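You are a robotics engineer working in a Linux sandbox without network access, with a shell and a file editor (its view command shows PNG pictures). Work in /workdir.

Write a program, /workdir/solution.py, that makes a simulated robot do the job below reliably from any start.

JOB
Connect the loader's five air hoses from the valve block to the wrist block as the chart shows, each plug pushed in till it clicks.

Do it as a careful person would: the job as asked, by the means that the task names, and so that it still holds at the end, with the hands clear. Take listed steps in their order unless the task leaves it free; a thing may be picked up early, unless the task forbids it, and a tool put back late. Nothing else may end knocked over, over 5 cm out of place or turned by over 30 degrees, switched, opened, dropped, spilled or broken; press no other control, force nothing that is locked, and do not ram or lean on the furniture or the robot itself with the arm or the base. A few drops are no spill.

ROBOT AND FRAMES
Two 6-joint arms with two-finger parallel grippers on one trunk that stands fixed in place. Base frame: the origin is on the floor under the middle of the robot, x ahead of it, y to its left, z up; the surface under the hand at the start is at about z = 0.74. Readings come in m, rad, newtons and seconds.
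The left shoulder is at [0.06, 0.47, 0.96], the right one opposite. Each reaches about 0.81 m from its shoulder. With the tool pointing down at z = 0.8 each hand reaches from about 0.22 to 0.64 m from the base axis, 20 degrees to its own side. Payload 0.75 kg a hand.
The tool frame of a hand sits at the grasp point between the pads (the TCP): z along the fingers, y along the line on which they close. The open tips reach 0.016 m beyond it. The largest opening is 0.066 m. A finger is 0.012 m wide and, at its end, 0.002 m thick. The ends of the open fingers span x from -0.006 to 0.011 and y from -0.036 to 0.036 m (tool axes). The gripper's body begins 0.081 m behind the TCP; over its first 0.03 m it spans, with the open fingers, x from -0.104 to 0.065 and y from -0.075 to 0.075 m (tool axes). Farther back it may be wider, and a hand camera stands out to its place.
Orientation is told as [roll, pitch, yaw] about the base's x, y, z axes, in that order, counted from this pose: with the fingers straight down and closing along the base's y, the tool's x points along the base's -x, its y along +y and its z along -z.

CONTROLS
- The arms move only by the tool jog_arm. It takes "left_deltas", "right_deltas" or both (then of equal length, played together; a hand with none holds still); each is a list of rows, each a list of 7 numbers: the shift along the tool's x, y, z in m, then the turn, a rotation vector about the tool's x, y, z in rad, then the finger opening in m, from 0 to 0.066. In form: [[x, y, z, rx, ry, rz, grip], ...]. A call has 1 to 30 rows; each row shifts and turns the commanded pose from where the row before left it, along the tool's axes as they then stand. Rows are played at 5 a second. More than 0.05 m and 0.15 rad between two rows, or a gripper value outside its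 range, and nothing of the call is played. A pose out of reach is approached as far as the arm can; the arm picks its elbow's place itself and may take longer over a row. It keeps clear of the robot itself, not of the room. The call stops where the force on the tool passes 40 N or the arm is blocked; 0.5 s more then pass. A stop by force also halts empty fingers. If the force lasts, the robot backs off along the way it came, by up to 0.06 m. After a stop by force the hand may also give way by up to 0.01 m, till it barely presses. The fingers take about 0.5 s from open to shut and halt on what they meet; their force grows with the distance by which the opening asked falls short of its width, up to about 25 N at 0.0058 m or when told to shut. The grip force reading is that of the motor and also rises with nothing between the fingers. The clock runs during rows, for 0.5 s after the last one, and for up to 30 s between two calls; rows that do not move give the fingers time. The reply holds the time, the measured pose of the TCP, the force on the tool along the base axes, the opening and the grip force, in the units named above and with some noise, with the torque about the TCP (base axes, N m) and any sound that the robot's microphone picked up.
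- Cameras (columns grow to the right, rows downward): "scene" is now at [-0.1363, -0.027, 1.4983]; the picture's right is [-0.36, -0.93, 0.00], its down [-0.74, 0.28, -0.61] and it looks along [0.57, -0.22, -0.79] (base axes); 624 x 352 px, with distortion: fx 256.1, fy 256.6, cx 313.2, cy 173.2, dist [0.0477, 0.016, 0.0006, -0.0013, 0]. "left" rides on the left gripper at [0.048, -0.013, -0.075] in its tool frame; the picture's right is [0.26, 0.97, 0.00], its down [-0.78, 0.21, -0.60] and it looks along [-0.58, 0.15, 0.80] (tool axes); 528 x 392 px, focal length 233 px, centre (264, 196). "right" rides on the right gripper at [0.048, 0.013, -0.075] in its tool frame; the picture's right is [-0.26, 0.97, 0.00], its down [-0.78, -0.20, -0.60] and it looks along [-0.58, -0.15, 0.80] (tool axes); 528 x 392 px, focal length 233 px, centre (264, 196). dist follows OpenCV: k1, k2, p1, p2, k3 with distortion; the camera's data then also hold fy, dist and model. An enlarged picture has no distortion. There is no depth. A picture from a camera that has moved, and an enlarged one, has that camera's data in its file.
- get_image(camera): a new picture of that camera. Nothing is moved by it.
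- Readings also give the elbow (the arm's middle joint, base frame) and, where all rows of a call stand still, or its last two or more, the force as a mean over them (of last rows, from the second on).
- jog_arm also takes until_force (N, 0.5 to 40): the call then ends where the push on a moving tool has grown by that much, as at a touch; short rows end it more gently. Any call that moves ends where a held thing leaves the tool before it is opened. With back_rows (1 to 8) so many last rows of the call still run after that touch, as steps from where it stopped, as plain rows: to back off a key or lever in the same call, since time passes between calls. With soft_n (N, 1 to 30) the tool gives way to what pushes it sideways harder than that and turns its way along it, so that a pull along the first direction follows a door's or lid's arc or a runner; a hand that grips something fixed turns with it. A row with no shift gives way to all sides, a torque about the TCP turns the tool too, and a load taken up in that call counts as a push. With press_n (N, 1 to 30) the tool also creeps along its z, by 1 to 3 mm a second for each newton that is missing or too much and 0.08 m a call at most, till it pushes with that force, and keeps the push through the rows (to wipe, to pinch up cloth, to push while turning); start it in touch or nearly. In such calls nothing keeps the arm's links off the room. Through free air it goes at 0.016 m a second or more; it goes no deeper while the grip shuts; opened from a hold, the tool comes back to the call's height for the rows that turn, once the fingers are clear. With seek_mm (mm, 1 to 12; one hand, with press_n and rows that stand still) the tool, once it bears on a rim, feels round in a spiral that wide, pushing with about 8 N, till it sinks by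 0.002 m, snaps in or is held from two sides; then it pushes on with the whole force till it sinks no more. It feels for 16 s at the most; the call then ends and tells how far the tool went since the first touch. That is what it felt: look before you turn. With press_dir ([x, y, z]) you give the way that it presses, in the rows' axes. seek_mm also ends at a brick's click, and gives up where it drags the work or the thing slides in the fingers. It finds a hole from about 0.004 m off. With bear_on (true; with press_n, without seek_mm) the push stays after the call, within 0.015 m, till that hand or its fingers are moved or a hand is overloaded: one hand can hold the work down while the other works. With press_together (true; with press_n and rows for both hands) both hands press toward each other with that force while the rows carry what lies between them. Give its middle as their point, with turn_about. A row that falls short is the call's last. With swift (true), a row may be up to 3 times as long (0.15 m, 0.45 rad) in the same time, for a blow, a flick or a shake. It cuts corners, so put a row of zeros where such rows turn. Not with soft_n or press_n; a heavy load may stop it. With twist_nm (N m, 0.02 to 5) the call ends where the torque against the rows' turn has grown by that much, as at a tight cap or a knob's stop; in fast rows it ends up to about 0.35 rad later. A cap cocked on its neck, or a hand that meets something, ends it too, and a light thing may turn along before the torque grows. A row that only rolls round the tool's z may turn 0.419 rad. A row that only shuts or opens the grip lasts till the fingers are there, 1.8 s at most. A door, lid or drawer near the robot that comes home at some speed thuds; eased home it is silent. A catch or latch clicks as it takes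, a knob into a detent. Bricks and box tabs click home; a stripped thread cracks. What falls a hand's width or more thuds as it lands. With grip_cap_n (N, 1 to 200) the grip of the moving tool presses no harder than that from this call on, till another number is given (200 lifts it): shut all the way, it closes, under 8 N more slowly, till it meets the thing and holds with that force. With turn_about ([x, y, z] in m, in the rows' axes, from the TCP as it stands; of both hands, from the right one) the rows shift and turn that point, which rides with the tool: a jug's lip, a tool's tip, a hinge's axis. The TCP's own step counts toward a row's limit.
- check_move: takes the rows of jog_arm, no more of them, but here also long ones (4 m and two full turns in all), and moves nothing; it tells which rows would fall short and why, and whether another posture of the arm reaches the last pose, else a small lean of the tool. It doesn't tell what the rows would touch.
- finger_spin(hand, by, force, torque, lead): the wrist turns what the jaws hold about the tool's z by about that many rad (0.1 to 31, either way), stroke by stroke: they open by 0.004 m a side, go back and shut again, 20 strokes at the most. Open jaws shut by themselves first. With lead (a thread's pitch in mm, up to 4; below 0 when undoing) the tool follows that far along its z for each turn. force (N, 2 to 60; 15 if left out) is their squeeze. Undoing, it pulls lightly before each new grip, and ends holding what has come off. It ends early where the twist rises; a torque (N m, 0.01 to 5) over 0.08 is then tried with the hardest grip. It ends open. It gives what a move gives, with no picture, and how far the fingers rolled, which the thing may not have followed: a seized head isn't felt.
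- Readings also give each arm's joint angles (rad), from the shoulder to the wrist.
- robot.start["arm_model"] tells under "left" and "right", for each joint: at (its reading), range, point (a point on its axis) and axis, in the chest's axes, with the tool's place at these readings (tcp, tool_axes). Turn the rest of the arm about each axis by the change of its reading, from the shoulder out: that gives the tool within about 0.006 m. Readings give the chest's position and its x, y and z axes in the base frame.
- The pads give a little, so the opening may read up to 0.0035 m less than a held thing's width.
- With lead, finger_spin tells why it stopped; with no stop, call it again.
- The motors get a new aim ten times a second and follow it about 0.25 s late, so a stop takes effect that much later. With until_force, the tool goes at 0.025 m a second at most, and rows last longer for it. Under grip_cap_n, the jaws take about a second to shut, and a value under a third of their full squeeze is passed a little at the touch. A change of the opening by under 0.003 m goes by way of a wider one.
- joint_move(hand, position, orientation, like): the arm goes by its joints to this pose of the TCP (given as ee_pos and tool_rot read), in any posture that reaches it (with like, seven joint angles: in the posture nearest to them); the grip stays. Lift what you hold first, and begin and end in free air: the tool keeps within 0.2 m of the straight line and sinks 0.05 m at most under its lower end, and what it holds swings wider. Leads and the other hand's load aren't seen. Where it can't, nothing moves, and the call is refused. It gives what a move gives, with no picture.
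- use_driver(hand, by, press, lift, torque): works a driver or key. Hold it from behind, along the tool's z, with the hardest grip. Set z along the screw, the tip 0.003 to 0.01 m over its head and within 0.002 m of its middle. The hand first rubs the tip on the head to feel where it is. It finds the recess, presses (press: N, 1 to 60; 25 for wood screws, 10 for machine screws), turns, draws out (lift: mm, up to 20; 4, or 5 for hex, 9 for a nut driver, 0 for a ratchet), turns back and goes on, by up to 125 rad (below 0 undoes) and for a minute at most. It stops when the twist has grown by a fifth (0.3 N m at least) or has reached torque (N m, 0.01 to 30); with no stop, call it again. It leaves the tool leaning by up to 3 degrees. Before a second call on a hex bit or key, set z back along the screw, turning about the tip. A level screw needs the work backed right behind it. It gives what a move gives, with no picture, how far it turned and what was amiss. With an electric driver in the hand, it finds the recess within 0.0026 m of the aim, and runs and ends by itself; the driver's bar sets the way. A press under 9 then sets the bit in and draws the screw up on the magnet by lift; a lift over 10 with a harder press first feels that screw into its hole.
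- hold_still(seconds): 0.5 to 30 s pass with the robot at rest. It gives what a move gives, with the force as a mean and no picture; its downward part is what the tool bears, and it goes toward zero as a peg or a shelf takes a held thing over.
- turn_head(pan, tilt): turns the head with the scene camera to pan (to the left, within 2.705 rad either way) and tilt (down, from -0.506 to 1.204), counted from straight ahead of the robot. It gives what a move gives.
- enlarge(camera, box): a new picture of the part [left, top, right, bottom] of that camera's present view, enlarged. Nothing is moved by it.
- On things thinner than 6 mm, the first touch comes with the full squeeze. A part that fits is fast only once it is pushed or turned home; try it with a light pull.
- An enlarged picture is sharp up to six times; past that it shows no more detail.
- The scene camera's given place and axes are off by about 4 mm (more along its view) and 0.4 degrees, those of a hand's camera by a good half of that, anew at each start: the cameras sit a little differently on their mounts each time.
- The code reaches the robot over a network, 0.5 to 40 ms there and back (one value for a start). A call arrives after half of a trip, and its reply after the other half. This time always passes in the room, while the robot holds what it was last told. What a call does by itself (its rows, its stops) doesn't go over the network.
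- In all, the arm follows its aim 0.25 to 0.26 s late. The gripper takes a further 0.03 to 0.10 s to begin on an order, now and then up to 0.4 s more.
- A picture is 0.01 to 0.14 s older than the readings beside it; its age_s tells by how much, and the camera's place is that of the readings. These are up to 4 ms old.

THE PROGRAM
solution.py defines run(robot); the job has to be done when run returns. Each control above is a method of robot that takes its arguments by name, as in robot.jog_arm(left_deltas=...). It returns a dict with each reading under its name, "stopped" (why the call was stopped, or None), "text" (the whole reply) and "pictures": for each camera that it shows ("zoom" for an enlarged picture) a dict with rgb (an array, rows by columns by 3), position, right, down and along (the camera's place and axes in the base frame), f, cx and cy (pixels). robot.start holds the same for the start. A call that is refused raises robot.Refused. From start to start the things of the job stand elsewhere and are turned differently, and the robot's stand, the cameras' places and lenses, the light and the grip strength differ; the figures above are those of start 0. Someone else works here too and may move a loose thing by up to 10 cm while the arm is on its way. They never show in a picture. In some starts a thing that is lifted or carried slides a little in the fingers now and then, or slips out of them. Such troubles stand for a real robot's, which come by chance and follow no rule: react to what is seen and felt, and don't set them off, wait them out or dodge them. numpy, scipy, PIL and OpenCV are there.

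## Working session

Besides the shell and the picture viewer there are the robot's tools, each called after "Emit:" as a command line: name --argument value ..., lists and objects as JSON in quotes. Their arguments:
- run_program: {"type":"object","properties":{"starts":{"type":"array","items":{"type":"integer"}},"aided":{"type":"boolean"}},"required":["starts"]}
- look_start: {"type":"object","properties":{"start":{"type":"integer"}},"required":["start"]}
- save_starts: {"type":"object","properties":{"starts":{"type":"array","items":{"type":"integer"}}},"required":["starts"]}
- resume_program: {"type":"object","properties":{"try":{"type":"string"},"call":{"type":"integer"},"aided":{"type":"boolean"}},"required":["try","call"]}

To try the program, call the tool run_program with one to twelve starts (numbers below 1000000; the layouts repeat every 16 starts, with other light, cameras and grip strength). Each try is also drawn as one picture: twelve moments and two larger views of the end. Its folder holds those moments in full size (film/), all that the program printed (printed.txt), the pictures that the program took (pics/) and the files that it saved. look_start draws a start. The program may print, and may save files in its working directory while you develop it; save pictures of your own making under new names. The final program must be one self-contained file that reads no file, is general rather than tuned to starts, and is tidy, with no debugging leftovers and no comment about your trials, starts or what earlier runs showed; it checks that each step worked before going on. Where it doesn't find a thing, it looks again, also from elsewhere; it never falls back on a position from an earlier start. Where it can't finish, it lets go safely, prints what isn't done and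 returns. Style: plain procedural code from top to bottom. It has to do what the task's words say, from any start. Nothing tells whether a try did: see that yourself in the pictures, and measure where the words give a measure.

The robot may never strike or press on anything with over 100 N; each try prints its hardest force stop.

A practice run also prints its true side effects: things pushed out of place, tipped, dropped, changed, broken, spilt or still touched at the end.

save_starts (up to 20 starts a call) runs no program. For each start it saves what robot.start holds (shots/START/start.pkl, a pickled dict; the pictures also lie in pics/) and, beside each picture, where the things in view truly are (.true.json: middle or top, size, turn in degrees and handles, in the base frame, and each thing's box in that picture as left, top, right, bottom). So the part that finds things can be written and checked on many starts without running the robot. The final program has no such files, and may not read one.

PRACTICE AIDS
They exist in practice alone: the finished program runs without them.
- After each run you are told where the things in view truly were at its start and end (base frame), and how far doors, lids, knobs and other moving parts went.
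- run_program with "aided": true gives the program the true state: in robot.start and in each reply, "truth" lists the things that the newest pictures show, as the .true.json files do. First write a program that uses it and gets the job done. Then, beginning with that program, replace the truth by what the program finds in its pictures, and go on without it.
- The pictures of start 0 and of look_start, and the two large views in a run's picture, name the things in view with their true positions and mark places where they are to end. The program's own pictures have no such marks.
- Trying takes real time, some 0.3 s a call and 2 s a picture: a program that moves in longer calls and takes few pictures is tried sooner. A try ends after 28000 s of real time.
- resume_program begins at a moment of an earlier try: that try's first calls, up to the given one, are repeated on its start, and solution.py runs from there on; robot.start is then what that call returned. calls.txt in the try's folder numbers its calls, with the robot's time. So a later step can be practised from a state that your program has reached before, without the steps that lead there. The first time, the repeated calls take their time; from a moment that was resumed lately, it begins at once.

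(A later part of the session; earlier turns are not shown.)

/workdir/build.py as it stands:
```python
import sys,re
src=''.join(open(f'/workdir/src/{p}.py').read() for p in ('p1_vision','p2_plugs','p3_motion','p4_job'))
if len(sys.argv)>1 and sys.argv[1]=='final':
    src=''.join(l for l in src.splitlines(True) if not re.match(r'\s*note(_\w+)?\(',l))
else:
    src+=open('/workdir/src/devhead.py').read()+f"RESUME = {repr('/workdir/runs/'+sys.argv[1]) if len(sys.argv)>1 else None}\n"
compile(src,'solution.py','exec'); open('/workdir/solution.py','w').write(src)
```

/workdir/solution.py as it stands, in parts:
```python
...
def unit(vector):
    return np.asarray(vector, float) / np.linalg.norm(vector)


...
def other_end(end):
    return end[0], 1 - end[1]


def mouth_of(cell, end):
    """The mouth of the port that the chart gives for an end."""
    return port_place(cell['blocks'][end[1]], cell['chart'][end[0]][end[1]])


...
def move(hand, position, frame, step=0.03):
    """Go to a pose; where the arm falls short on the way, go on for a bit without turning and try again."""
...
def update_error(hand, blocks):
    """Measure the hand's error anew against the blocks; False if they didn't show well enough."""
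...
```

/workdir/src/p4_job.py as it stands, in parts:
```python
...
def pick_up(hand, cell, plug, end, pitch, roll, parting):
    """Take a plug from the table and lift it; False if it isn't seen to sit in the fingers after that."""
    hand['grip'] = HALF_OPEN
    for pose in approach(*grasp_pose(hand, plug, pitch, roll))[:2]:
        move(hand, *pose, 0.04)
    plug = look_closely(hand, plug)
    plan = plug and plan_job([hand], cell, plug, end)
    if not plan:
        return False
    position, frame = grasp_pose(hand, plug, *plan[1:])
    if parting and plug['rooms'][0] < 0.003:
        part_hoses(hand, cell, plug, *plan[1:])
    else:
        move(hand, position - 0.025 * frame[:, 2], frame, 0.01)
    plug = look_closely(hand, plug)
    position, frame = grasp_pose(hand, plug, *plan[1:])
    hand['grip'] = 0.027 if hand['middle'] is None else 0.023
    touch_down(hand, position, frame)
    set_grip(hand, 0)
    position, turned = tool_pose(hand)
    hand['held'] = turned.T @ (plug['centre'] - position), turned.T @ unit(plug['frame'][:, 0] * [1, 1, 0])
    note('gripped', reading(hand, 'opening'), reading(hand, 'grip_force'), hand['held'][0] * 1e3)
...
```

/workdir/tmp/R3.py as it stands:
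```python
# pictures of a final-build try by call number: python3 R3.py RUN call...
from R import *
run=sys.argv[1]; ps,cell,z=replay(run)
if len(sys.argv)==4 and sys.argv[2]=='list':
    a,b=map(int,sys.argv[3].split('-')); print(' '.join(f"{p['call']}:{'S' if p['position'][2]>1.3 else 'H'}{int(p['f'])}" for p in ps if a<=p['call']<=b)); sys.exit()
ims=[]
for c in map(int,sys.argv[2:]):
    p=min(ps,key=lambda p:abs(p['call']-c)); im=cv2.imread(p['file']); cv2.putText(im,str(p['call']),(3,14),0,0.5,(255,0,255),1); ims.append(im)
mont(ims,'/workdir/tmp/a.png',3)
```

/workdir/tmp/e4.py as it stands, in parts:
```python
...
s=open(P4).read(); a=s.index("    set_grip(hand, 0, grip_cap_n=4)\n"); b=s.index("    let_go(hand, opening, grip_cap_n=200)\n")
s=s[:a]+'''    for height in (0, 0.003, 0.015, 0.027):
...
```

View /workdir/tmp/a2.png

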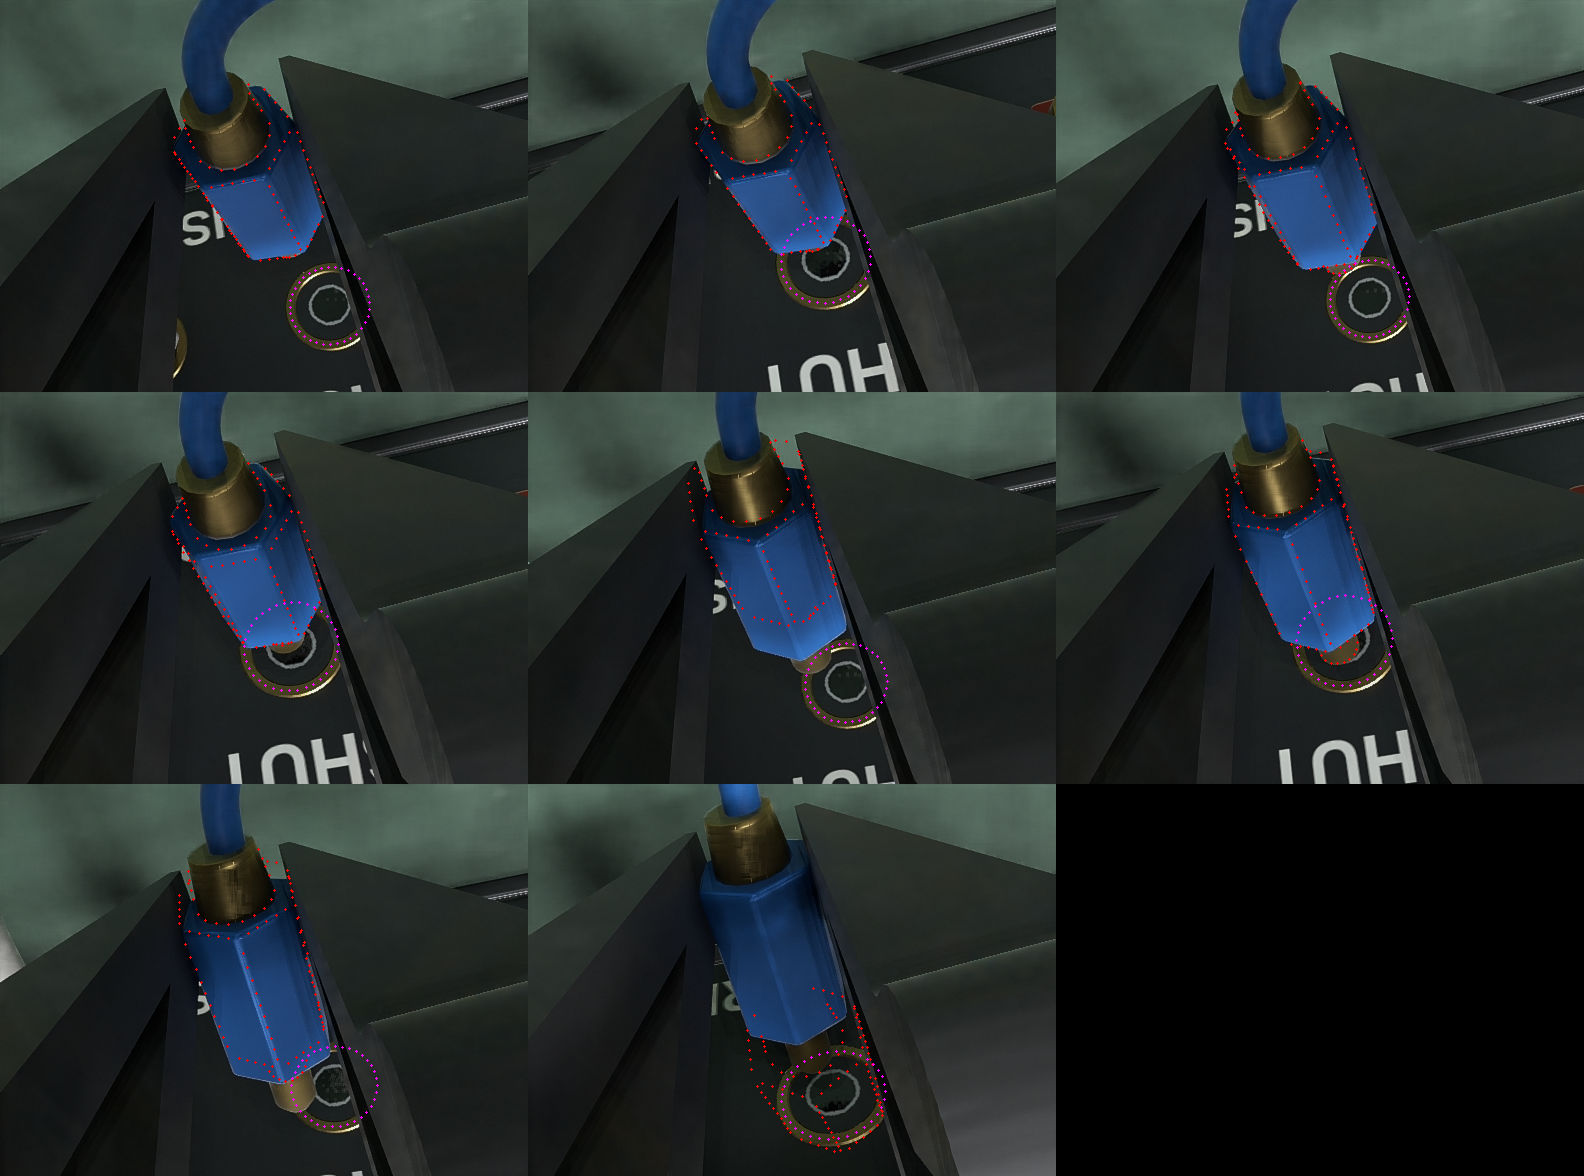

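```bash
cd /workdir/tmp && python3 R3.py 039_start2013 480 482 490 524 555 586 588 609 626 && cp a.png a1.png && python3 R3.py 039_start2017 35 41 45 352 361 369 507 515 539 638 647 655 && python3 -c "
import cv2
for n in ('a1','a'):
    im=cv2.imread(n+'.png'); cv2.imwrite(n+'s.png',cv2.resize(im,None,fx=0.7,fy=0.7,interpolation=cv2.INTER_AREA))"
```

```text
(no output)
```

View /workdir/tmp/a1s.png

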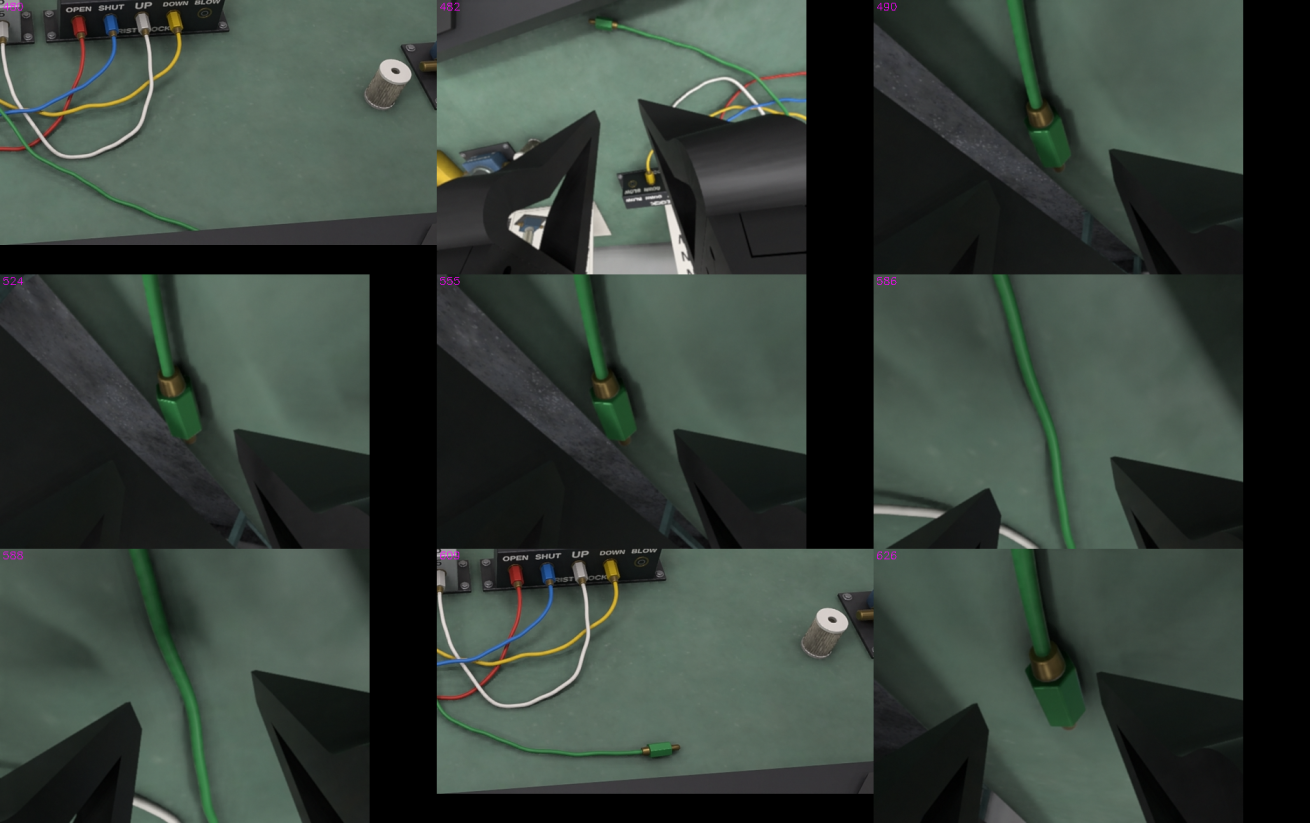

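View /workdir/tmp/as.png

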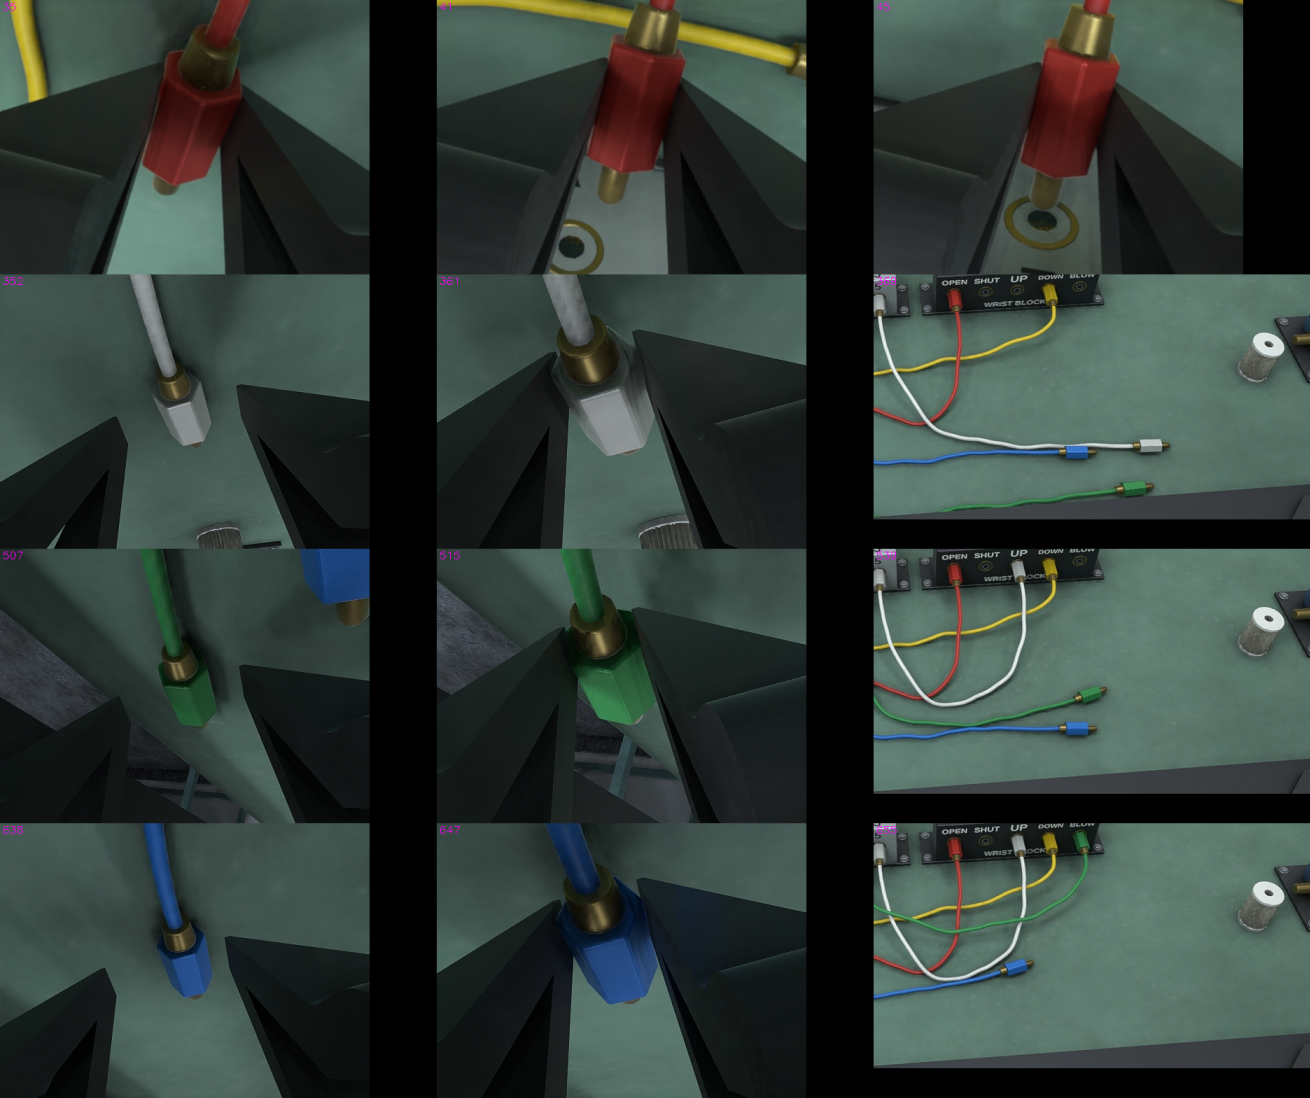

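```bash
cd /workdir/tmp && cp -r ../src src_bak7 && python3 - <<'E'
p='/workdir/src/p4_job.py'; s=open(p).read()
old="""        return False
    update_error(hand, cell['blocks'])
    for higher in"""
new="""        return False
    if not update_error(hand, cell['blocks']):
        move(hand, above + 0.05 * unit(mouth_of(cell, other_end(end)) - mouth), frame, 0.025)
        update_error(hand, cell['blocks'])
        move(hand, above, frame, 0.025)
    for higher in"""
assert s.count(old)==1
open(p,'w').write(s.replace(old,new))
E
cd .. && python3 build.py && sed -n '/^def plug_in/,/^def lay_down/p' solution.py | head -30
```

```text
def plug_in(hand, cell, end):
    """Carry the held plug to an end's port and push it in till it clicks; False if it didn't."""
    block, mouth = cell['blocks'][end[1]], mouth_of(cell, end)
    ahead = block['frame'][:, 0]
    cost, roll = plan_insertion(hand, cell, end, np.arcsin(hand['held'][1][2]))
    note('insert', end, 'roll', np.degrees(roll), cost)
    if cost == np.inf or not holds_well(hand, cell, end, roll):
        return False
    above, frame = nose_pose(hand, mouth - 0.035 * ahead + 0.07 * UP, ahead, roll)
    start = tool_pose(hand)[0]
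    shift(hand, np.r_[0.2 * (above - start)[:2], above[2] - start[2]], step=0.02)
    if holds_plug(hand):
        move(hand, above, frame, 0.025)
    if not holds_plug(hand):
        return False
    if not update_error(hand, cell['blocks']):
        move(hand, above + 0.05 * unit(mouth_of(cell, other_end(end)) - mouth), frame, 0.025)
        update_error(hand, cell['blocks'])
        move(hand, above, frame, 0.025)
    for higher in (0, 0, 0.0015, -0.0015):
        aim = mouth + higher * UP
        move(hand, *nose_pose(hand, aim - 0.036 * ahead, ahead, roll), 0.015)
        hand['clicked'] = False
        for depth in (-0.03, -0.023, -0.017, -0.012, -0.008, -0.005, -0.002, 0.001, 0.004, 0.006):
            glide(hand, *nose_pose(hand, aim + depth * ahead, ahead, roll), ahead)
            note('  glide', depth, nose_offset(hand, block, mouth) * 1e3, reading(hand, 'force'), hand['reply'].get('heard'))
            if depth in (-0.03, -0.012) and not (sight(hand, block, mouth) and holds_well(hand, cell, end, roll)):
                return False
        for _ in range(2):
            depth, *aside = nose_offset(hand, block, mouth)
```

Emit:
run_program --starts '[3000,3001,3002,3003,3004,3005,3006,3007,3008,3009,3010,3011]' --aided true

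```text
start 3000: the program ran to its end; ended at 17 s after 15 calls; force stops 0; side effects: none; picture: runs/040_start3000/film.png
truly, at the start (base frame, m): green air hose middle [0.217, -0.211, 0.744]; green hose plug middle [0.22, 0.017, 0.748], turned 2.0 degrees; green hose plug middle [0.228, -0.44, 0.748], turned -11.0 degrees; blue air hose middle [0.24, -0.126, 0.745]; blue hose plug middle [0.283, 0.101, 0.748], turned 33.0 degrees; white air hose middle [0.325, -0.188, 0.744]; white hose plug middle [0.322, 0.043, 0.748], turned 69.0 degrees; white hose plug middle [0.329, -0.419, 0.748], turned 107.0 degrees; red air hose middle [0.375, -0.162, 0.743]; red hose plug middle [0.374, 0.069, 0.748], turned 34.0 degrees; red hose plug middle [0.376, -0.393, 0.748], turned 127.0 degrees; yellow air hose middle [0.457, -0.116, 0.743]; yellow hose plug middle [0.478, 0.114, 0.748], turned 50.0 degrees; yellow hose plug middle [0.436, -0.346, 0.748], turned 135.0 degrees; hose chart middle [0.755, -0.125, 0.873], turned -91.0 degrees
truly, at the end (base frame, m): green air hose middle [0.217, -0.211, 0.744]; green hose plug middle [0.22, 0.017, 0.748], turned 2.0 degrees; green hose plug middle [0.228, -0.44, 0.748], turned -11.0 degrees; blue air hose middle [0.24, -0.126, 0.745]; blue hose plug middle [0.283, 0.101, 0.748], turned 33.0 degrees; white air hose middle [0.325, -0.188, 0.744]; white hose plug middle [0.322, 0.043, 0.748], turned 69.0 degrees; white hose plug middle [0.329, -0.419, 0.748], turned 107.0 degrees; red air hose middle [0.375, -0.162, 0.743]; red hose plug middle [0.374, 0.069, 0.748], turned 34.0 degrees; red hose plug middle [0.376, -0.393, 0.748], turned 127.0 degrees; yellow air hose middle [0.457, -0.116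, 0.743]; yellow hose plug middle [0.478, 0.114, 0.748], turned 50.0 degrees; yellow hose plug middle [0.436, -0.346, 0.748], turned 135.0 degrees; new cartridge middle [0.385, -0.6, 0.77], turned 90.0 degrees; clamp nut middle [0.415, -0.74, 0.87], turned -90.0 degrees
No hose is connected: the left hand's camera didn't find its block.
calls 15 real 29 seated 0 failed 0 stops 0

start 3001: the program ran to its end; ended at 530 s after 516 calls; force stops 0; side effects: none; picture: runs/040_start3001/film.png
truly, at the start (base frame, m): green air hose middle [0.302, -0.151, 0.744]; green hose plug middle [0.264, 0.077, 0.748], turned 78.0 degrees; green hose plug middle [0.339, -0.379, 0.748], turned 116.0 degrees; blue air hose middle [0.255, -0.02, 0.744]; blue hose plug middle [0.246, 0.211, 0.748], turned 95.0 degrees; blue hose plug middle [0.265, -0.25, 0.748], turned 97.0 degrees; white air hose middle [0.437, -0.126, 0.744]; white hose plug middle [0.449, 0.105, 0.748], turned 66.0 degrees; white hose plug middle [0.425, -0.357, 0.748], turned 103.0 degrees; red air hose middle [0.363, -0.024, 0.743]; red hose plug middle [0.36, 0.207, 0.748], turned 35.0 degrees; red hose plug middle [0.366, -0.255, 0.748], turned 128.0 degrees; yellow air hose middle [0.47, -0.063, 0.743]; yellow hose plug middle [0.48, 0.168, 0.748], turned 53.0 degrees; yellow hose plug middle [0.46, -0.294, 0.748], turned 138.0 degrees
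truly, at the end (base frame, m): green air hose middle [0.416, -0.126, 0.774]; green hose plug middle [0.504, 0.036, 0.784], turned -78.0 degrees; green hose plug middle [0.504, -0.288, 0.785], turned 93.0 degrees; blue air hose middle [0.416, 0.007, 0.773]; blue hose plug middle [0.504, 0.168, 0.785], turned -89.0 degrees; blue hose plug middle [0.504, -0.156, 0.784], turned -90.0 degrees; white air hose middle [0.391, -0.104, 0.761]; white hose plug middle [0.504, -0.008, 0.785], turned 87.0 degrees; white hose plug middle [0.504, -0.2, 0.785], turned 90.0 degrees; red air hose middle [0.396, 0.004, 0.763]; red hose plug middle [0.504, 0.124, 0.785], turned -90.0 degrees; red hose plug middle [0.504, -0.112, 0.785], turned -85.0 degrees; yellow air hose middle [0.419, -0.081, 0.765]; yellow hose plug middle [0.504, 0.08, 0.785], turned 90.0 degrees; yellow hose plug middle [0.504, -0.244, 0.785], turned 91.0 degrees; clamp nut middle [0.415, -0.64, 0.87], turned -90.0 degrees
calls 516 real 856 seated 10 failed 1 stops 1

start 3002: the program ran to its end; ended at 555 s after 531 calls; force stops 0; side effects: none; picture: runs/040_start3002/film.png
truly, at the start (base frame, m): green air hose middle [0.297, -0.149, 0.743]; green hose plug middle [0.23, 0.072, 0.748], turned 57.0 degrees; green hose plug middle [0.356, -0.371, 0.748], turned 43.0 degrees; blue air hose middle [0.255, -0.079, 0.745]; blue hose plug middle [0.275, 0.151, 0.748], turned 6.0 degrees; blue hose plug middle [0.242, -0.309, 0.748], turned 171.0 degrees; white air hose middle [0.316, -0.078, 0.745]; white hose plug middle [0.325, 0.153, 0.748], turned 35.0 degrees; white hose plug middle [0.291, -0.307, 0.748], turned -124.0 degrees; red air hose middle [0.448, -0.168, 0.743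]; red hose plug middle [0.478, 0.061, 0.748], turned 27.0 degrees; red hose plug middle [0.418, -0.397, 0.748], turned 119.0 degrees; yellow air hose middle [0.412, -0.077, 0.743]; yellow hose plug middle [0.461, 0.149, 0.748], turned 39.0 degrees; yellow hose plug middle [0.362, -0.302, 0.748], turned 129.0 degrees
truly, at the end (base frame, m): green air hose middle [0.415, -0.128, 0.776]; green hose plug middle [0.504, 0.036, 0.785], turned -89.0 degrees; green hose plug middle [0.504, -0.288, 0.785], turned 94.0 degrees; blue air hose middle [0.414, 0.004, 0.774]; blue hose plug middle [0.504, 0.168, 0.784], turned -88.0 degrees; blue hose plug middle [0.504, -0.156, 0.784], turned -95.0 degrees; white air hose middle [0.39, -0.101, 0.763]; white hose plug middle [0.504, -0.008, 0.785], turned -90.0 degrees; white hose plug middle [0.504, -0.2, 0.785], turned -90.0 degrees; red air hose middle [0.397, 0.005, 0.761]; red hose plug middle [0.504, 0.124, 0.785], turned 89.0 degrees; red hose plug middle [0.504, -0.112, 0.785], turned 94.0 degrees; yellow air hose middle [0.417, -0.081, 0.769]; yellow hose plug middle [0.504, 0.08, 0.785], turned 89.0 degrees; yellow hose plug middle [0.504, -0.244, 0.785], turned 93.0 degrees; clamp nut middle [0.415, -0.64, 0.87], turned -90.0 degrees
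calls 531 real 981 seated 10 failed 0 stops 0

start 3003: the program ran to its end; ended at 527 s after 538 calls; force stops 0; side effects: none; picture: runs/040_start3003/film.png
truly, at the start (base frame, m): green air hose middle [0.243, -0.035, 0.744]; green hose plug middle [0.24, 0.196, 0.748], turned 69.0 degrees; green hose plug middle [0.245, -0.266, 0.748], turned 107.0 degrees; blue air hose middle [0.281, -0.125, 0.744]; blue hose plug middle [0.273, 0.106, 0.748], turned 94.0 degrees; blue hose plug middle [0.288, -0.356, 0.748], turned 97.0 degrees; white air hose middle [0.327, -0.043, 0.744]; white hose plug middle [0.331, 0.188, 0.748], turned 68.0 degrees; white hose plug middle [0.324, -0.274, 0.748], turned 105.0 degrees; red air hose middle [0.368, -0.067, 0.743]; red hose plug middle [0.37, 0.164, 0.748], turned 34.0 degrees; red hose plug middle [0.367, -0.298, 0.748], turned 126.0 degrees; yellow air hose middle [0.432, -0.123, 0.743]; yellow hose plug middle [0.453, 0.107, 0.748], turned 50.0 degrees; yellow hose plug middle [0.41, -0.353, 0.748], turned 135.0 degrees; hose chart middle [0.701, -0.104, 0.873], turned -88.0 degrees
truly, at the end (base frame, m): green air hose middle [0.414, -0.125, 0.774]; green hose plug middle [0.504, 0.036, 0.785], turned -88.0 degrees; green hose plug middle [0.504, -0.288, 0.784], turned -91.0 degrees; blue air hose middle [0.416, 0.006, 0.773]; blue hose plug middle [0.504, 0.168, 0.785], turned -89.0 degrees; blue hose plug middle [0.504, -0.156, 0.785], turned 92.0 degrees; white air hose middle [0.391, -0.103, 0.762]; white hose plug middle [0.504, -0.008, 0.785], turned -71.0 degrees; white hose plug middle [0.504, -0.2, 0.785], turned 92.0 degrees; red air hose middle [0.397, 0.006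, 0.761]; red hose plug middle [0.504, 0.124, 0.785], turned 79.0 degrees; red hose plug middle [0.504, -0.112, 0.785], turned 97.0 degrees; yellow air hose middle [0.419, -0.081, 0.765]; yellow hose plug middle [0.504, 0.08, 0.785], turned 90.0 degrees; yellow hose plug middle [0.504, -0.244, 0.784], turned 100.0 degrees; clamp nut middle [0.415, -0.64, 0.87], turned -90.0 degrees
calls 538 real 895 seated 10 failed 0 stops 0

start 3004: the program ran to its end; ended at 591 s after 583 calls; force stops 0; side effects: none; picture: runs/040_start3004/film.png
truly, at the start (base frame, m): green air hose middle [0.387, -0.136, 0.746]; green hose plug middle [0.459, 0.082, 0.748], turned -114.0 degrees; green hose plug middle [0.333, -0.36, 0.748], turned 151.0 degrees; blue air hose middle [0.244, -0.013, 0.744]; blue hose plug middle [0.221, 0.217, 0.748], turned 98.0 degrees; blue hose plug middle [0.266, -0.243, 0.748], turned 100.0 degrees; white air hose middle [0.321, -0.01, 0.744]; white hose plug middle [0.318, 0.221, 0.748], turned 88.0 degrees; white hose plug middle [0.323, -0.241, 0.748], turned 99.0 degrees; red air hose middle [0.352, 0.052, 0.744]; red hose plug middle [0.36, 0.283, 0.748], turned 63.0 degrees; red hose plug middle [0.309, -0.173, 0.748], turned -106.0 degrees; yellow air hose middle [0.423, -0.055, 0.744]; yellow hose plug middle [0.448, 0.173, 0.748], turned 167.0 degrees; yellow hose plug middle [0.396, -0.283, 0.748], turned 147.0 degrees
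truly, at the end (base frame, m): green air hose middle [0.421, -0.082, 0.767]; green hose plug middle [0.504, 0.086, 0.785], turned 80.0 degrees; green hose plug middle [0.504, -0.238, 0.785], turned 93.0 degrees; blue air hose middle [0.415, 0.056, 0.775]; blue hose plug middle [0.504, 0.218, 0.785], turned -90.0 degrees; blue hose plug middle [0.504, -0.106, 0.785], turned -90.0 degrees; white air hose middle [0.391, -0.055, 0.763]; white hose plug middle [0.504, 0.042, 0.785], turned -58.0 degrees; white hose plug middle [0.504, -0.15, 0.785], turned 92.0 degrees; red air hose middle [0.397, 0.054, 0.761]; red hose plug middle [0.504, 0.174, 0.785], turned -28.0 degrees; red hose plug middle [0.504, -0.062, 0.785], turned 91.0 degrees; yellow air hose middle [0.43, -0.028, 0.766]; yellow hose plug middle [0.504, 0.13, 0.785], turned 89.0 degrees; yellow hose plug middle [0.504, -0.194, 0.785], turned 90.0 degrees; clamp nut middle [0.415, -0.59, 0.87], turned -90.0 degrees
calls 583 real 1013 seated 10 failed 1 stops 0

start 3005: the program ran to its end; ended at 587 s after 591 calls; force stops 1, the hardest at 40 N; side effects: ah green hose a is still touched; picture: runs/040_start3005/film.png
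truly, at the start (base frame, m): green air hose middle [0.202, -0.03, 0.744]; green hose plug middle [0.208, -0.261, 0.748], turned 108.0 degrees; blue air hose middle [0.261, -0.047, 0.744]; blue hose plug middle [0.252, 0.184, 0.748], turned 94.0 degrees; blue hose plug middle [0.269, -0.278, 0.748], turned 97.0 degrees; white air hose middle [0.317, -0.103, 0.744]; white hose plug middle [0.305, 0.128, 0.748], turned 72.0 degrees; white hose plug middle [0.329, -0.334, 0.748], turned 109.0 degrees; red air hose middle [0.436, -0.156, 0.743]; red hose plug middle [0.451, 0.075, 0.748], turned 30.0 degrees; red hose plug middle [0.42, -0.386, 0.748], turned 123.0 degrees; yellow air hose middle [0.349, -0.036, 0.743]; yellow hose plug middle [0.309, 0.192, 0.748], turned 65.0 degrees; yellow hose plug middle [0.389, -0.263, 0.748], turned 150.0 degrees; hose chart middle [0.716, -0.013, 0.873], turned -90.0 degrees
truly, at the end (base frame, m): blue air hose middle [0.415, 0.005, 0.774]; blue hose plug middle [0.504, 0.168, 0.785], turned -90.0 degrees; blue hose plug middle [0.504, -0.156, 0.785], turned 91.0 degrees; white air hose middle [0.391, -0.104, 0.763]; white hose plug middle [0.504, -0.008, 0.785], turned -91.0 degrees; white hose plug middle [0.504, -0.2, 0.785], turned 91.0 degrees; red air hose middle [0.397, 0.008, 0.762]; red hose plug middle [0.504, 0.124, 0.785], turned 90.0 degrees; red hose plug middle [0.504, -0.112, 0.785], turned -89.0 degrees; yellow air hose middle [0.416, -0.083, 0.768]; yellow hose plug middle [0.504, 0.08, 0.785], turned -78.0 degrees; yellow hose plug middle [0.504, -0.244, 0.785], turned 94.0 degrees; clamp nut middle [0.415, -0.64, 0.87], turned -90.0 degrees; new cartridge middle [0.385, -0.5, 0.77], turned 90.0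 degrees; filter dome middle [0.415, -0.64, 0.818], turned 90.0 degrees; clogged cartridge middle [0.415, -0.64, 0.818], turned 90.0 degrees
Not done: the green hose is not plugged into the valve block.
Not done: the green hose is not plugged into the wrist block.
calls 591 real 1013 seated 8 failed 2 stops 1

start 3006: the program ran to its end; ended at 548 s after 527 calls; force stops 0; side effects: none; picture: runs/040_start3006/film.png
truly, at the start (base frame, m): green air hose middle [0.244, -0.059, 0.744]; green hose plug middle [0.252, 0.172, 0.748], turned 67.0 degrees; green hose plug middle [0.237, -0.29, 0.748], turned 104.0 degrees; blue air hose middle [0.286, -0.084, 0.744]; blue hose plug middle [0.288, 0.147, 0.748], turned 92.0 degrees; blue hose plug middle [0.285, -0.315, 0.748], turned 94.0 degrees; white air hose middle [0.33, -0.06, 0.744]; white hose plug middle [0.33, 0.171, 0.748], turned 62.0 degrees; white hose plug middle [0.33, -0.291, 0.748], turned 110.0 degrees; red air hose middle [0.445, -0.16, 0.743]; red hose plug middle [0.457, 0.071, 0.748], turned 39.0 degrees; red hose plug middle [0.437, -0.391, 0.748], turned 94.0 degrees; yellow air hose middle [0.471, -0.057, 0.744]; yellow hose plug middle [0.469, 0.174, 0.748], turned 99.0 degrees; yellow hose plug middle [0.467, -0.288, 0.748], turned 100.0 degrees
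truly, at the end (base frame, m): green air hose middle [0.415, -0.126, 0.774]; green hose plug middle [0.504, 0.036, 0.785], turned -90.0 degrees; green hose plug middle [0.504, -0.288, 0.784], turned -95.0 degrees; blue air hose middle [0.416, 0.006, 0.773]; blue hose plug middle [0.504, 0.168, 0.785], turned -89.0 degrees; blue hose plug middle [0.504, -0.156, 0.784], turned 93.0 degrees; white air hose middle [0.39, -0.1, 0.762]; white hose plug middle [0.504, -0.007, 0.785], turned -91.0 degrees; white hose plug middle [0.504, -0.2, 0.785], turned -91.0 degrees; red air hose middle [0.397, 0.005, 0.761]; red hose plug middle [0.504, 0.124, 0.785], turned 88.0 degrees; red hose plug middle [0.504, -0.112, 0.784], turned 94.0 degrees; yellow air hose middle [0.419, -0.082, 0.766]; yellow hose plug middle [0.504, 0.08, 0.785], turned 90.0 degrees; yellow hose plug middle [0.504, -0.244, 0.785], turned 90.0 degrees; clamp nut middle [0.415, -0.64, 0.87], turned -90.0 degrees
calls 527 real 912 seated 10 failed 1 stops 0

start 3007: the program ran to its end; ended at 549 s after 547 calls; force stops 0; side effects: none; picture: runs/040_start3007/film.png
truly, at the start (base frame, m): green air hose middle [0.223, -0.065, 0.744]; green hose plug middle [0.231, 0.166, 0.748], turned 67.0 degrees; green hose plug middle [0.215, -0.296, 0.748], turned 104.0 degrees; blue air hose middle [0.275, -0.092, 0.744]; blue hose plug middle [0.275, 0.139, 0.748], turned 92.0 degrees; blue hose plug middle [0.274, -0.323, 0.748], turned 95.0 degrees; white air hose middle [0.323, -0.048, 0.744]; white hose plug middle [0.313, 0.182, 0.748], turned 71.0 degrees; white hose plug middle [0.333, -0.279, 0.748], turned 109.0 degrees; red air hose middle [0.462, -0.121, 0.743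]; red hose plug middle [0.469, 0.11, 0.748], turned 33.0 degrees; red hose plug middle [0.455, -0.351, 0.748], turned 125.0 degrees; yellow air hose middle [0.415, -0.097, 0.743]; yellow hose plug middle [0.411, 0.134, 0.748], turned 56.0 degrees; yellow hose plug middle [0.419, -0.328, 0.748], turned 141.0 degrees; new cartridge middle [0.385, -0.5, 0.77], turned 90.0 degrees
truly, at the end (base frame, m): green air hose middle [0.415, -0.126, 0.776]; green hose plug middle [0.504, 0.036, 0.785], turned -90.0 degrees; green hose plug middle [0.504, -0.288, 0.785], turned -94.0 degrees; blue air hose middle [0.416, 0.006, 0.774]; blue hose plug middle [0.504, 0.168, 0.785], turned -84.0 degrees; blue hose plug middle [0.504, -0.156, 0.785], turned 91.0 degrees; white air hose middle [0.391, -0.106, 0.763]; white hose plug middle [0.504, -0.007, 0.785], turned -92.0 degrees; white hose plug middle [0.504, -0.2, 0.785], turned 91.0 degrees; red air hose middle [0.397, 0.006, 0.761]; red hose plug middle [0.504, 0.124, 0.785], turned 89.0 degrees; red hose plug middle [0.504, -0.112, 0.785], turned 97.0 degrees; yellow air hose middle [0.417, -0.082, 0.769]; yellow hose plug middle [0.504, 0.08, 0.785], turned -82.0 degrees; yellow hose plug middle [0.504, -0.244, 0.785], turned 92.0 degrees; clamp nut middle [0.415, -0.64, 0.87], turned -90.0 degrees
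calls 547 real 918 seated 10 failed 1 stops 1

start 3008: the program ran to its end; ended at 570 s after 564 calls; force stops 0; side effects: none; picture: runs/040_start3008/film.png
truly, at the start (base frame, m): green air hose middle [0.325, -0.167, 0.744]; green hose plug middle [0.371, 0.058, 0.748], turned 50.0 degrees; green hose plug middle [0.315, -0.397, 0.748], turned 116.0 degrees; blue air hose middle [0.239, -0.004, 0.744]; blue hose plug middle [0.196, 0.223, 0.748], turned 101.0 degrees; blue hose plug middle [0.282, -0.231, 0.748], turned 21.0 degrees; white air hose middle [0.28, -0.101, 0.75]; white hose plug middle [0.307, 0.124, 0.748], turned 165.0 degrees; white hose plug middle [0.323, -0.323, 0.748], turned 21.0 degrees; red air hose middle [0.421, -0.021, 0.745]; red hose plug middle [0.478, 0.203, 0.748], turned 27.0 degrees; red hose plug middle [0.361, -0.243, 0.748], turned 106.0 degrees; yellow air hose middle [0.435, -0.074, 0.743]; yellow hose plug middle [0.403, 0.154, 0.748], turned 53.0 degrees; yellow hose plug middle [0.443, -0.3, 0.748], turned 36.0 degrees
truly, at the end (base frame, m): green air hose middle [0.417, -0.126, 0.77]; green hose plug middle [0.504, 0.036, 0.785], turned 90.0 degrees; green hose plug middle [0.504, -0.288, 0.785], turned 98.0 degrees; blue air hose middle [0.416, 0.005, 0.774]; blue hose plug middle [0.504, 0.168, 0.785], turned 84.0 degrees; blue hose plug middle [0.504, -0.156, 0.785], turned -110.0 degrees; white air hose middle [0.392, -0.104, 0.766]; white hose plug middle [0.504, -0.008, 0.785], turned 90.0 degrees; white hose plug middle [0.504, -0.2, 0.785], turned 90.0 degrees; red air hose middle [0.399, 0.007, 0.761]; red hose plug middle [0.504, 0.124, 0.785], turned 90.0 degrees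; red hose plug middle [0.504, -0.112, 0.785], turned -96.0 degrees; yellow air hose middle [0.418, -0.082, 0.768]; yellow hose plug middle [0.504, 0.08, 0.785], turned -86.0 degrees; yellow hose plug middle [0.504, -0.244, 0.785], turned 90.0 degrees; clamp nut middle [0.415, -0.64, 0.87], turned -90.0 degrees
calls 564 real 978 seated 10 failed 1 stops 0

start 3009: the program ran to its end; ended at 580 s after 571 calls; force stops 0; side effects: none; picture: runs/040_start3009/film.png
truly, at the start (base frame, m): green air hose middle [0.219, -0.062, 0.744]; green hose plug middle [0.228, -0.293, 0.748], turned 109.0 degrees; blue air hose middle [0.293, -0.007, 0.744]; blue hose plug middle [0.292, 0.224, 0.748], turned 92.0 degrees; blue hose plug middle [0.294, -0.238, 0.748], turned 95.0 degrees; white air hose middle [0.334, -0.042, 0.744]; white hose plug middle [0.331, 0.189, 0.748], turned 69.0 degrees; white hose plug middle [0.337, -0.273, 0.748], turned 107.0 degrees; red air hose middle [0.428, -0.172, 0.743]; red hose plug middle [0.431, 0.058, 0.748], turned 73.0 degrees; red hose plug middle [0.403, -0.402, 0.748], turned 99.0 degrees; yellow air hose middle [0.467, -0.035, 0.743]; yellow hose plug middle [0.456, 0.196, 0.748], turned 81.0 degrees; yellow hose plug middle [0.477, -0.266, 0.748], turned 163.0 degrees
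truly, at the end (base frame, m): green air hose middle [0.415, -0.126, 0.775]; green hose plug middle [0.504, 0.036, 0.785], turned -89.0 degrees; green hose plug middle [0.504, -0.288, 0.785], turned -91.0 degrees; blue air hose middle [0.416, 0.006, 0.773]; blue hose plug middle [0.504, 0.168, 0.785], turned -48.0 degrees; blue hose plug middle [0.504, -0.156, 0.785], turned 91.0 degrees; white air hose middle [0.391, -0.105, 0.763]; white hose plug middle [0.504, -0.008, 0.785], turned -89.0 degrees; white hose plug middle [0.504, -0.2, 0.785], turned 94.0 degrees; red air hose middle [0.401, -0.013, 0.761]; red hose plug middle [0.504, 0.123, 0.785], turned 91.0 degrees; red hose plug middle [0.504, -0.112, 0.785], turned -90.0 degrees; yellow air hose middle [0.432, -0.067, 0.762]; yellow hose plug middle [0.504, 0.08, 0.785], turned 90.0 degrees; yellow hose plug middle [0.504, -0.244, 0.785], turned -91.0 degrees; new cartridge middle [0.385, -0.5, 0.77], turned 90.0 degrees
calls 571 real 973 seated 10 failed 1 stops 0

start 3010: the program ran to its end; ended at 578 s after 597 calls; force stops 0; side effects: none; picture: runs/040_start3010/film.png
truly, at the start (base frame, m): green air hose middle [0.225, -0.178, 0.744]; green hose plug middle [0.241, 0.052, 0.748], turned 65.0 degrees; blue air hose middle [0.285, -0.165, 0.744]; blue hose plug middle [0.284, 0.066, 0.748], turned 93.0 degrees; blue hose plug middle [0.286, -0.396, 0.748], turned 95.0 degrees; white air hose middle [0.33, -0.16, 0.744]; white hose plug middle [0.33, 0.071, 0.748], turned 62.0 degrees; white hose plug middle [0.33, -0.391, 0.748], turned 110.0 degrees; red air hose middle [0.368, -0.181, 0.743]; red hose plug middle [0.363, 0.05, 0.748], turned 35.0 degrees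; red hose plug middle [0.372, -0.412, 0.748], turned 128.0 degrees; yellow air hose middle [0.454, -0.246, 0.743]; yellow hose plug middle [0.448, -0.015, 0.748], turned 56.0 degrees; yellow hose plug middle [0.459, -0.477, 0.748], turned 141.0 degrees; new cartridge middle [0.385, -0.6, 0.77], turned 90.0 degrees
truly, at the end (base frame, m): green air hose middle [0.415, -0.225, 0.775]; green hose plug middle [0.504, -0.064, 0.785], turned -91.0 degrees; green hose plug middle [0.504, -0.388, 0.785], turned -91.0 degrees; blue air hose middle [0.416, -0.094, 0.772]; blue hose plug middle [0.504, 0.068, 0.785], turned 51.0 degrees; blue hose plug middle [0.504, -0.256, 0.785], turned 95.0 degrees; white air hose middle [0.391, -0.204, 0.762]; white hose plug middle [0.504, -0.108, 0.785], turned -59.0 degrees; white hose plug middle [0.504, -0.3, 0.785], turned 90.0 degrees; red air hose middle [0.397, -0.095, 0.761]; red hose plug middle [0.504, 0.024, 0.785], turned -89.0 degrees; red hose plug middle [0.504, -0.212, 0.785], turned 94.0 degrees; yellow air hose middle [0.419, -0.182, 0.764]; yellow hose plug middle [0.504, -0.02, 0.784], turned 75.0 degrees; yellow hose plug middle [0.504, -0.344, 0.784], turned 92.0 degrees; new cartridge middle [0.385, -0.6, 0.77], turned 90.0 degrees
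calls 597 real 1010 seated 10 failed 1 stops 0

start 3011: the program ran to its end; ended at 573 s after 549 calls; force stops 0; side effects: none; picture: runs/040_start3011/film.png
truly, at the start (base frame, m): green air hose middle [0.316, -0.146, 0.744]; green hose plug middle [0.297, 0.083, 0.748], turned 62.0 degrees; green hose plug middle [0.352, -0.374, 0.748], turned 100.0 degrees; blue air hose middle [0.251, -0.014, 0.744]; blue hose plug middle [0.235, 0.216, 0.748], turned 88.0 degrees; blue hose plug middle [0.271, -0.244, 0.748], turned 103.0 degrees; white air hose middle [0.32, -0.056, 0.745]; white hose plug middle [0.304, 0.173, 0.748], turned 121.0 degrees; white hose plug middle [0.303, -0.286, 0.748], turned -99.0 degrees; red air hose middle [0.407, -0.013, 0.743]; red hose plug middle [0.355, 0.212, 0.748], turned 65.0 degrees; red hose plug middle [0.436, -0.241, 0.748], turned 88.0 degrees; yellow air hose middle [0.459, -0.127, 0.743]; yellow hose plug middle [0.421, 0.101, 0.748], turned 31.0 degrees; yellow hose plug middle [0.49, -0.355, 0.748], turned 159.0 degrees; new cartridge middle [0.385, -0.5, 0.77], turned 90.0 degrees
truly, at the end (base frame, m): green air hose middle [0.416, -0.127, 0.774]; green hose plug middle [0.504, 0.036, 0.785], turned -88.0 degrees; green hose plug middle [0.504, -0.288, 0.785], turned 92.0 degrees; blue air hose middle [0.415, 0.005, 0.775]; blue hose plug middle [0.504, 0.168, 0.785], turned -89.0 degrees; blue hose plug middle [0.504, -0.156, 0.785], turned 108.0 degrees; white air hose middle [0.39, -0.104, 0.763]; white hose plug middle [0.504, -0.008, 0.785], turned -88.0 degrees; white hose plug middle [0.504, -0.2, 0.785], turned -90.0 degrees; red air hose middle [0.397, 0.004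, 0.761]; red hose plug middle [0.504, 0.124, 0.785], turned -88.0 degrees; red hose plug middle [0.504, -0.112, 0.785], turned 91.0 degrees; yellow air hose middle [0.418, -0.081, 0.769]; yellow hose plug middle [0.504, 0.08, 0.785], turned 90.0 degrees; yellow hose plug middle [0.504, -0.244, 0.785], turned 90.0 degrees; clamp nut middle [0.415, -0.64, 0.87], turned -90.0 degrees
calls 549 real 938 seated 10 failed 2 stops 0
```

```bash
cd /workdir; cat runs/040_start3000/notes.txt | cut -c1-170; ls runs/040_start3000; cd tmp; python3 L.py 040_start3000 6 7 10 12 14
```

```text
[6] block [ 0.501 -0.023  0.785] 0.1747 [0.924 0.925 0.927 0.933 0.93 ] 0.044
[7] block [ 0.502 -0.3    0.785] 0.1579 [0.958 0.961 0.959 0.961 0.959] 0.044
[8] chart 0 [0.261 0.989 0.992 0.992 0.987] [0.253 0.297 0.581 0.608 0.089]
[8] chart 0 [-0.19   0.926  0.931  0.844  0.827] [0.065 0.074 0.277 0.269 0.199]
[8] chart 4 [0.989 0.992 0.992 0.987 0.943] [0.297 0.581 0.608 0.089 0.437]
[8] chart 4 [0.926 0.931 0.844 0.827 0.973] [0.074 0.277 0.269 0.199 0.129]
[10] error left [0. 0. 0.] [0. 0. 0.]
[12] error left [0. 0. 0.] [0. 0. 0.]
[14] error left [0. 0. 0.] [0. 0. 0.]
calls.txt
film
film.png
log.pkl
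notes.txt
pics
printed.txt
solution.py
v0004.png
v0005.png
v0006.png
v0007.png
v0008.png
v0010.png
v0012.png
v0014.png
```

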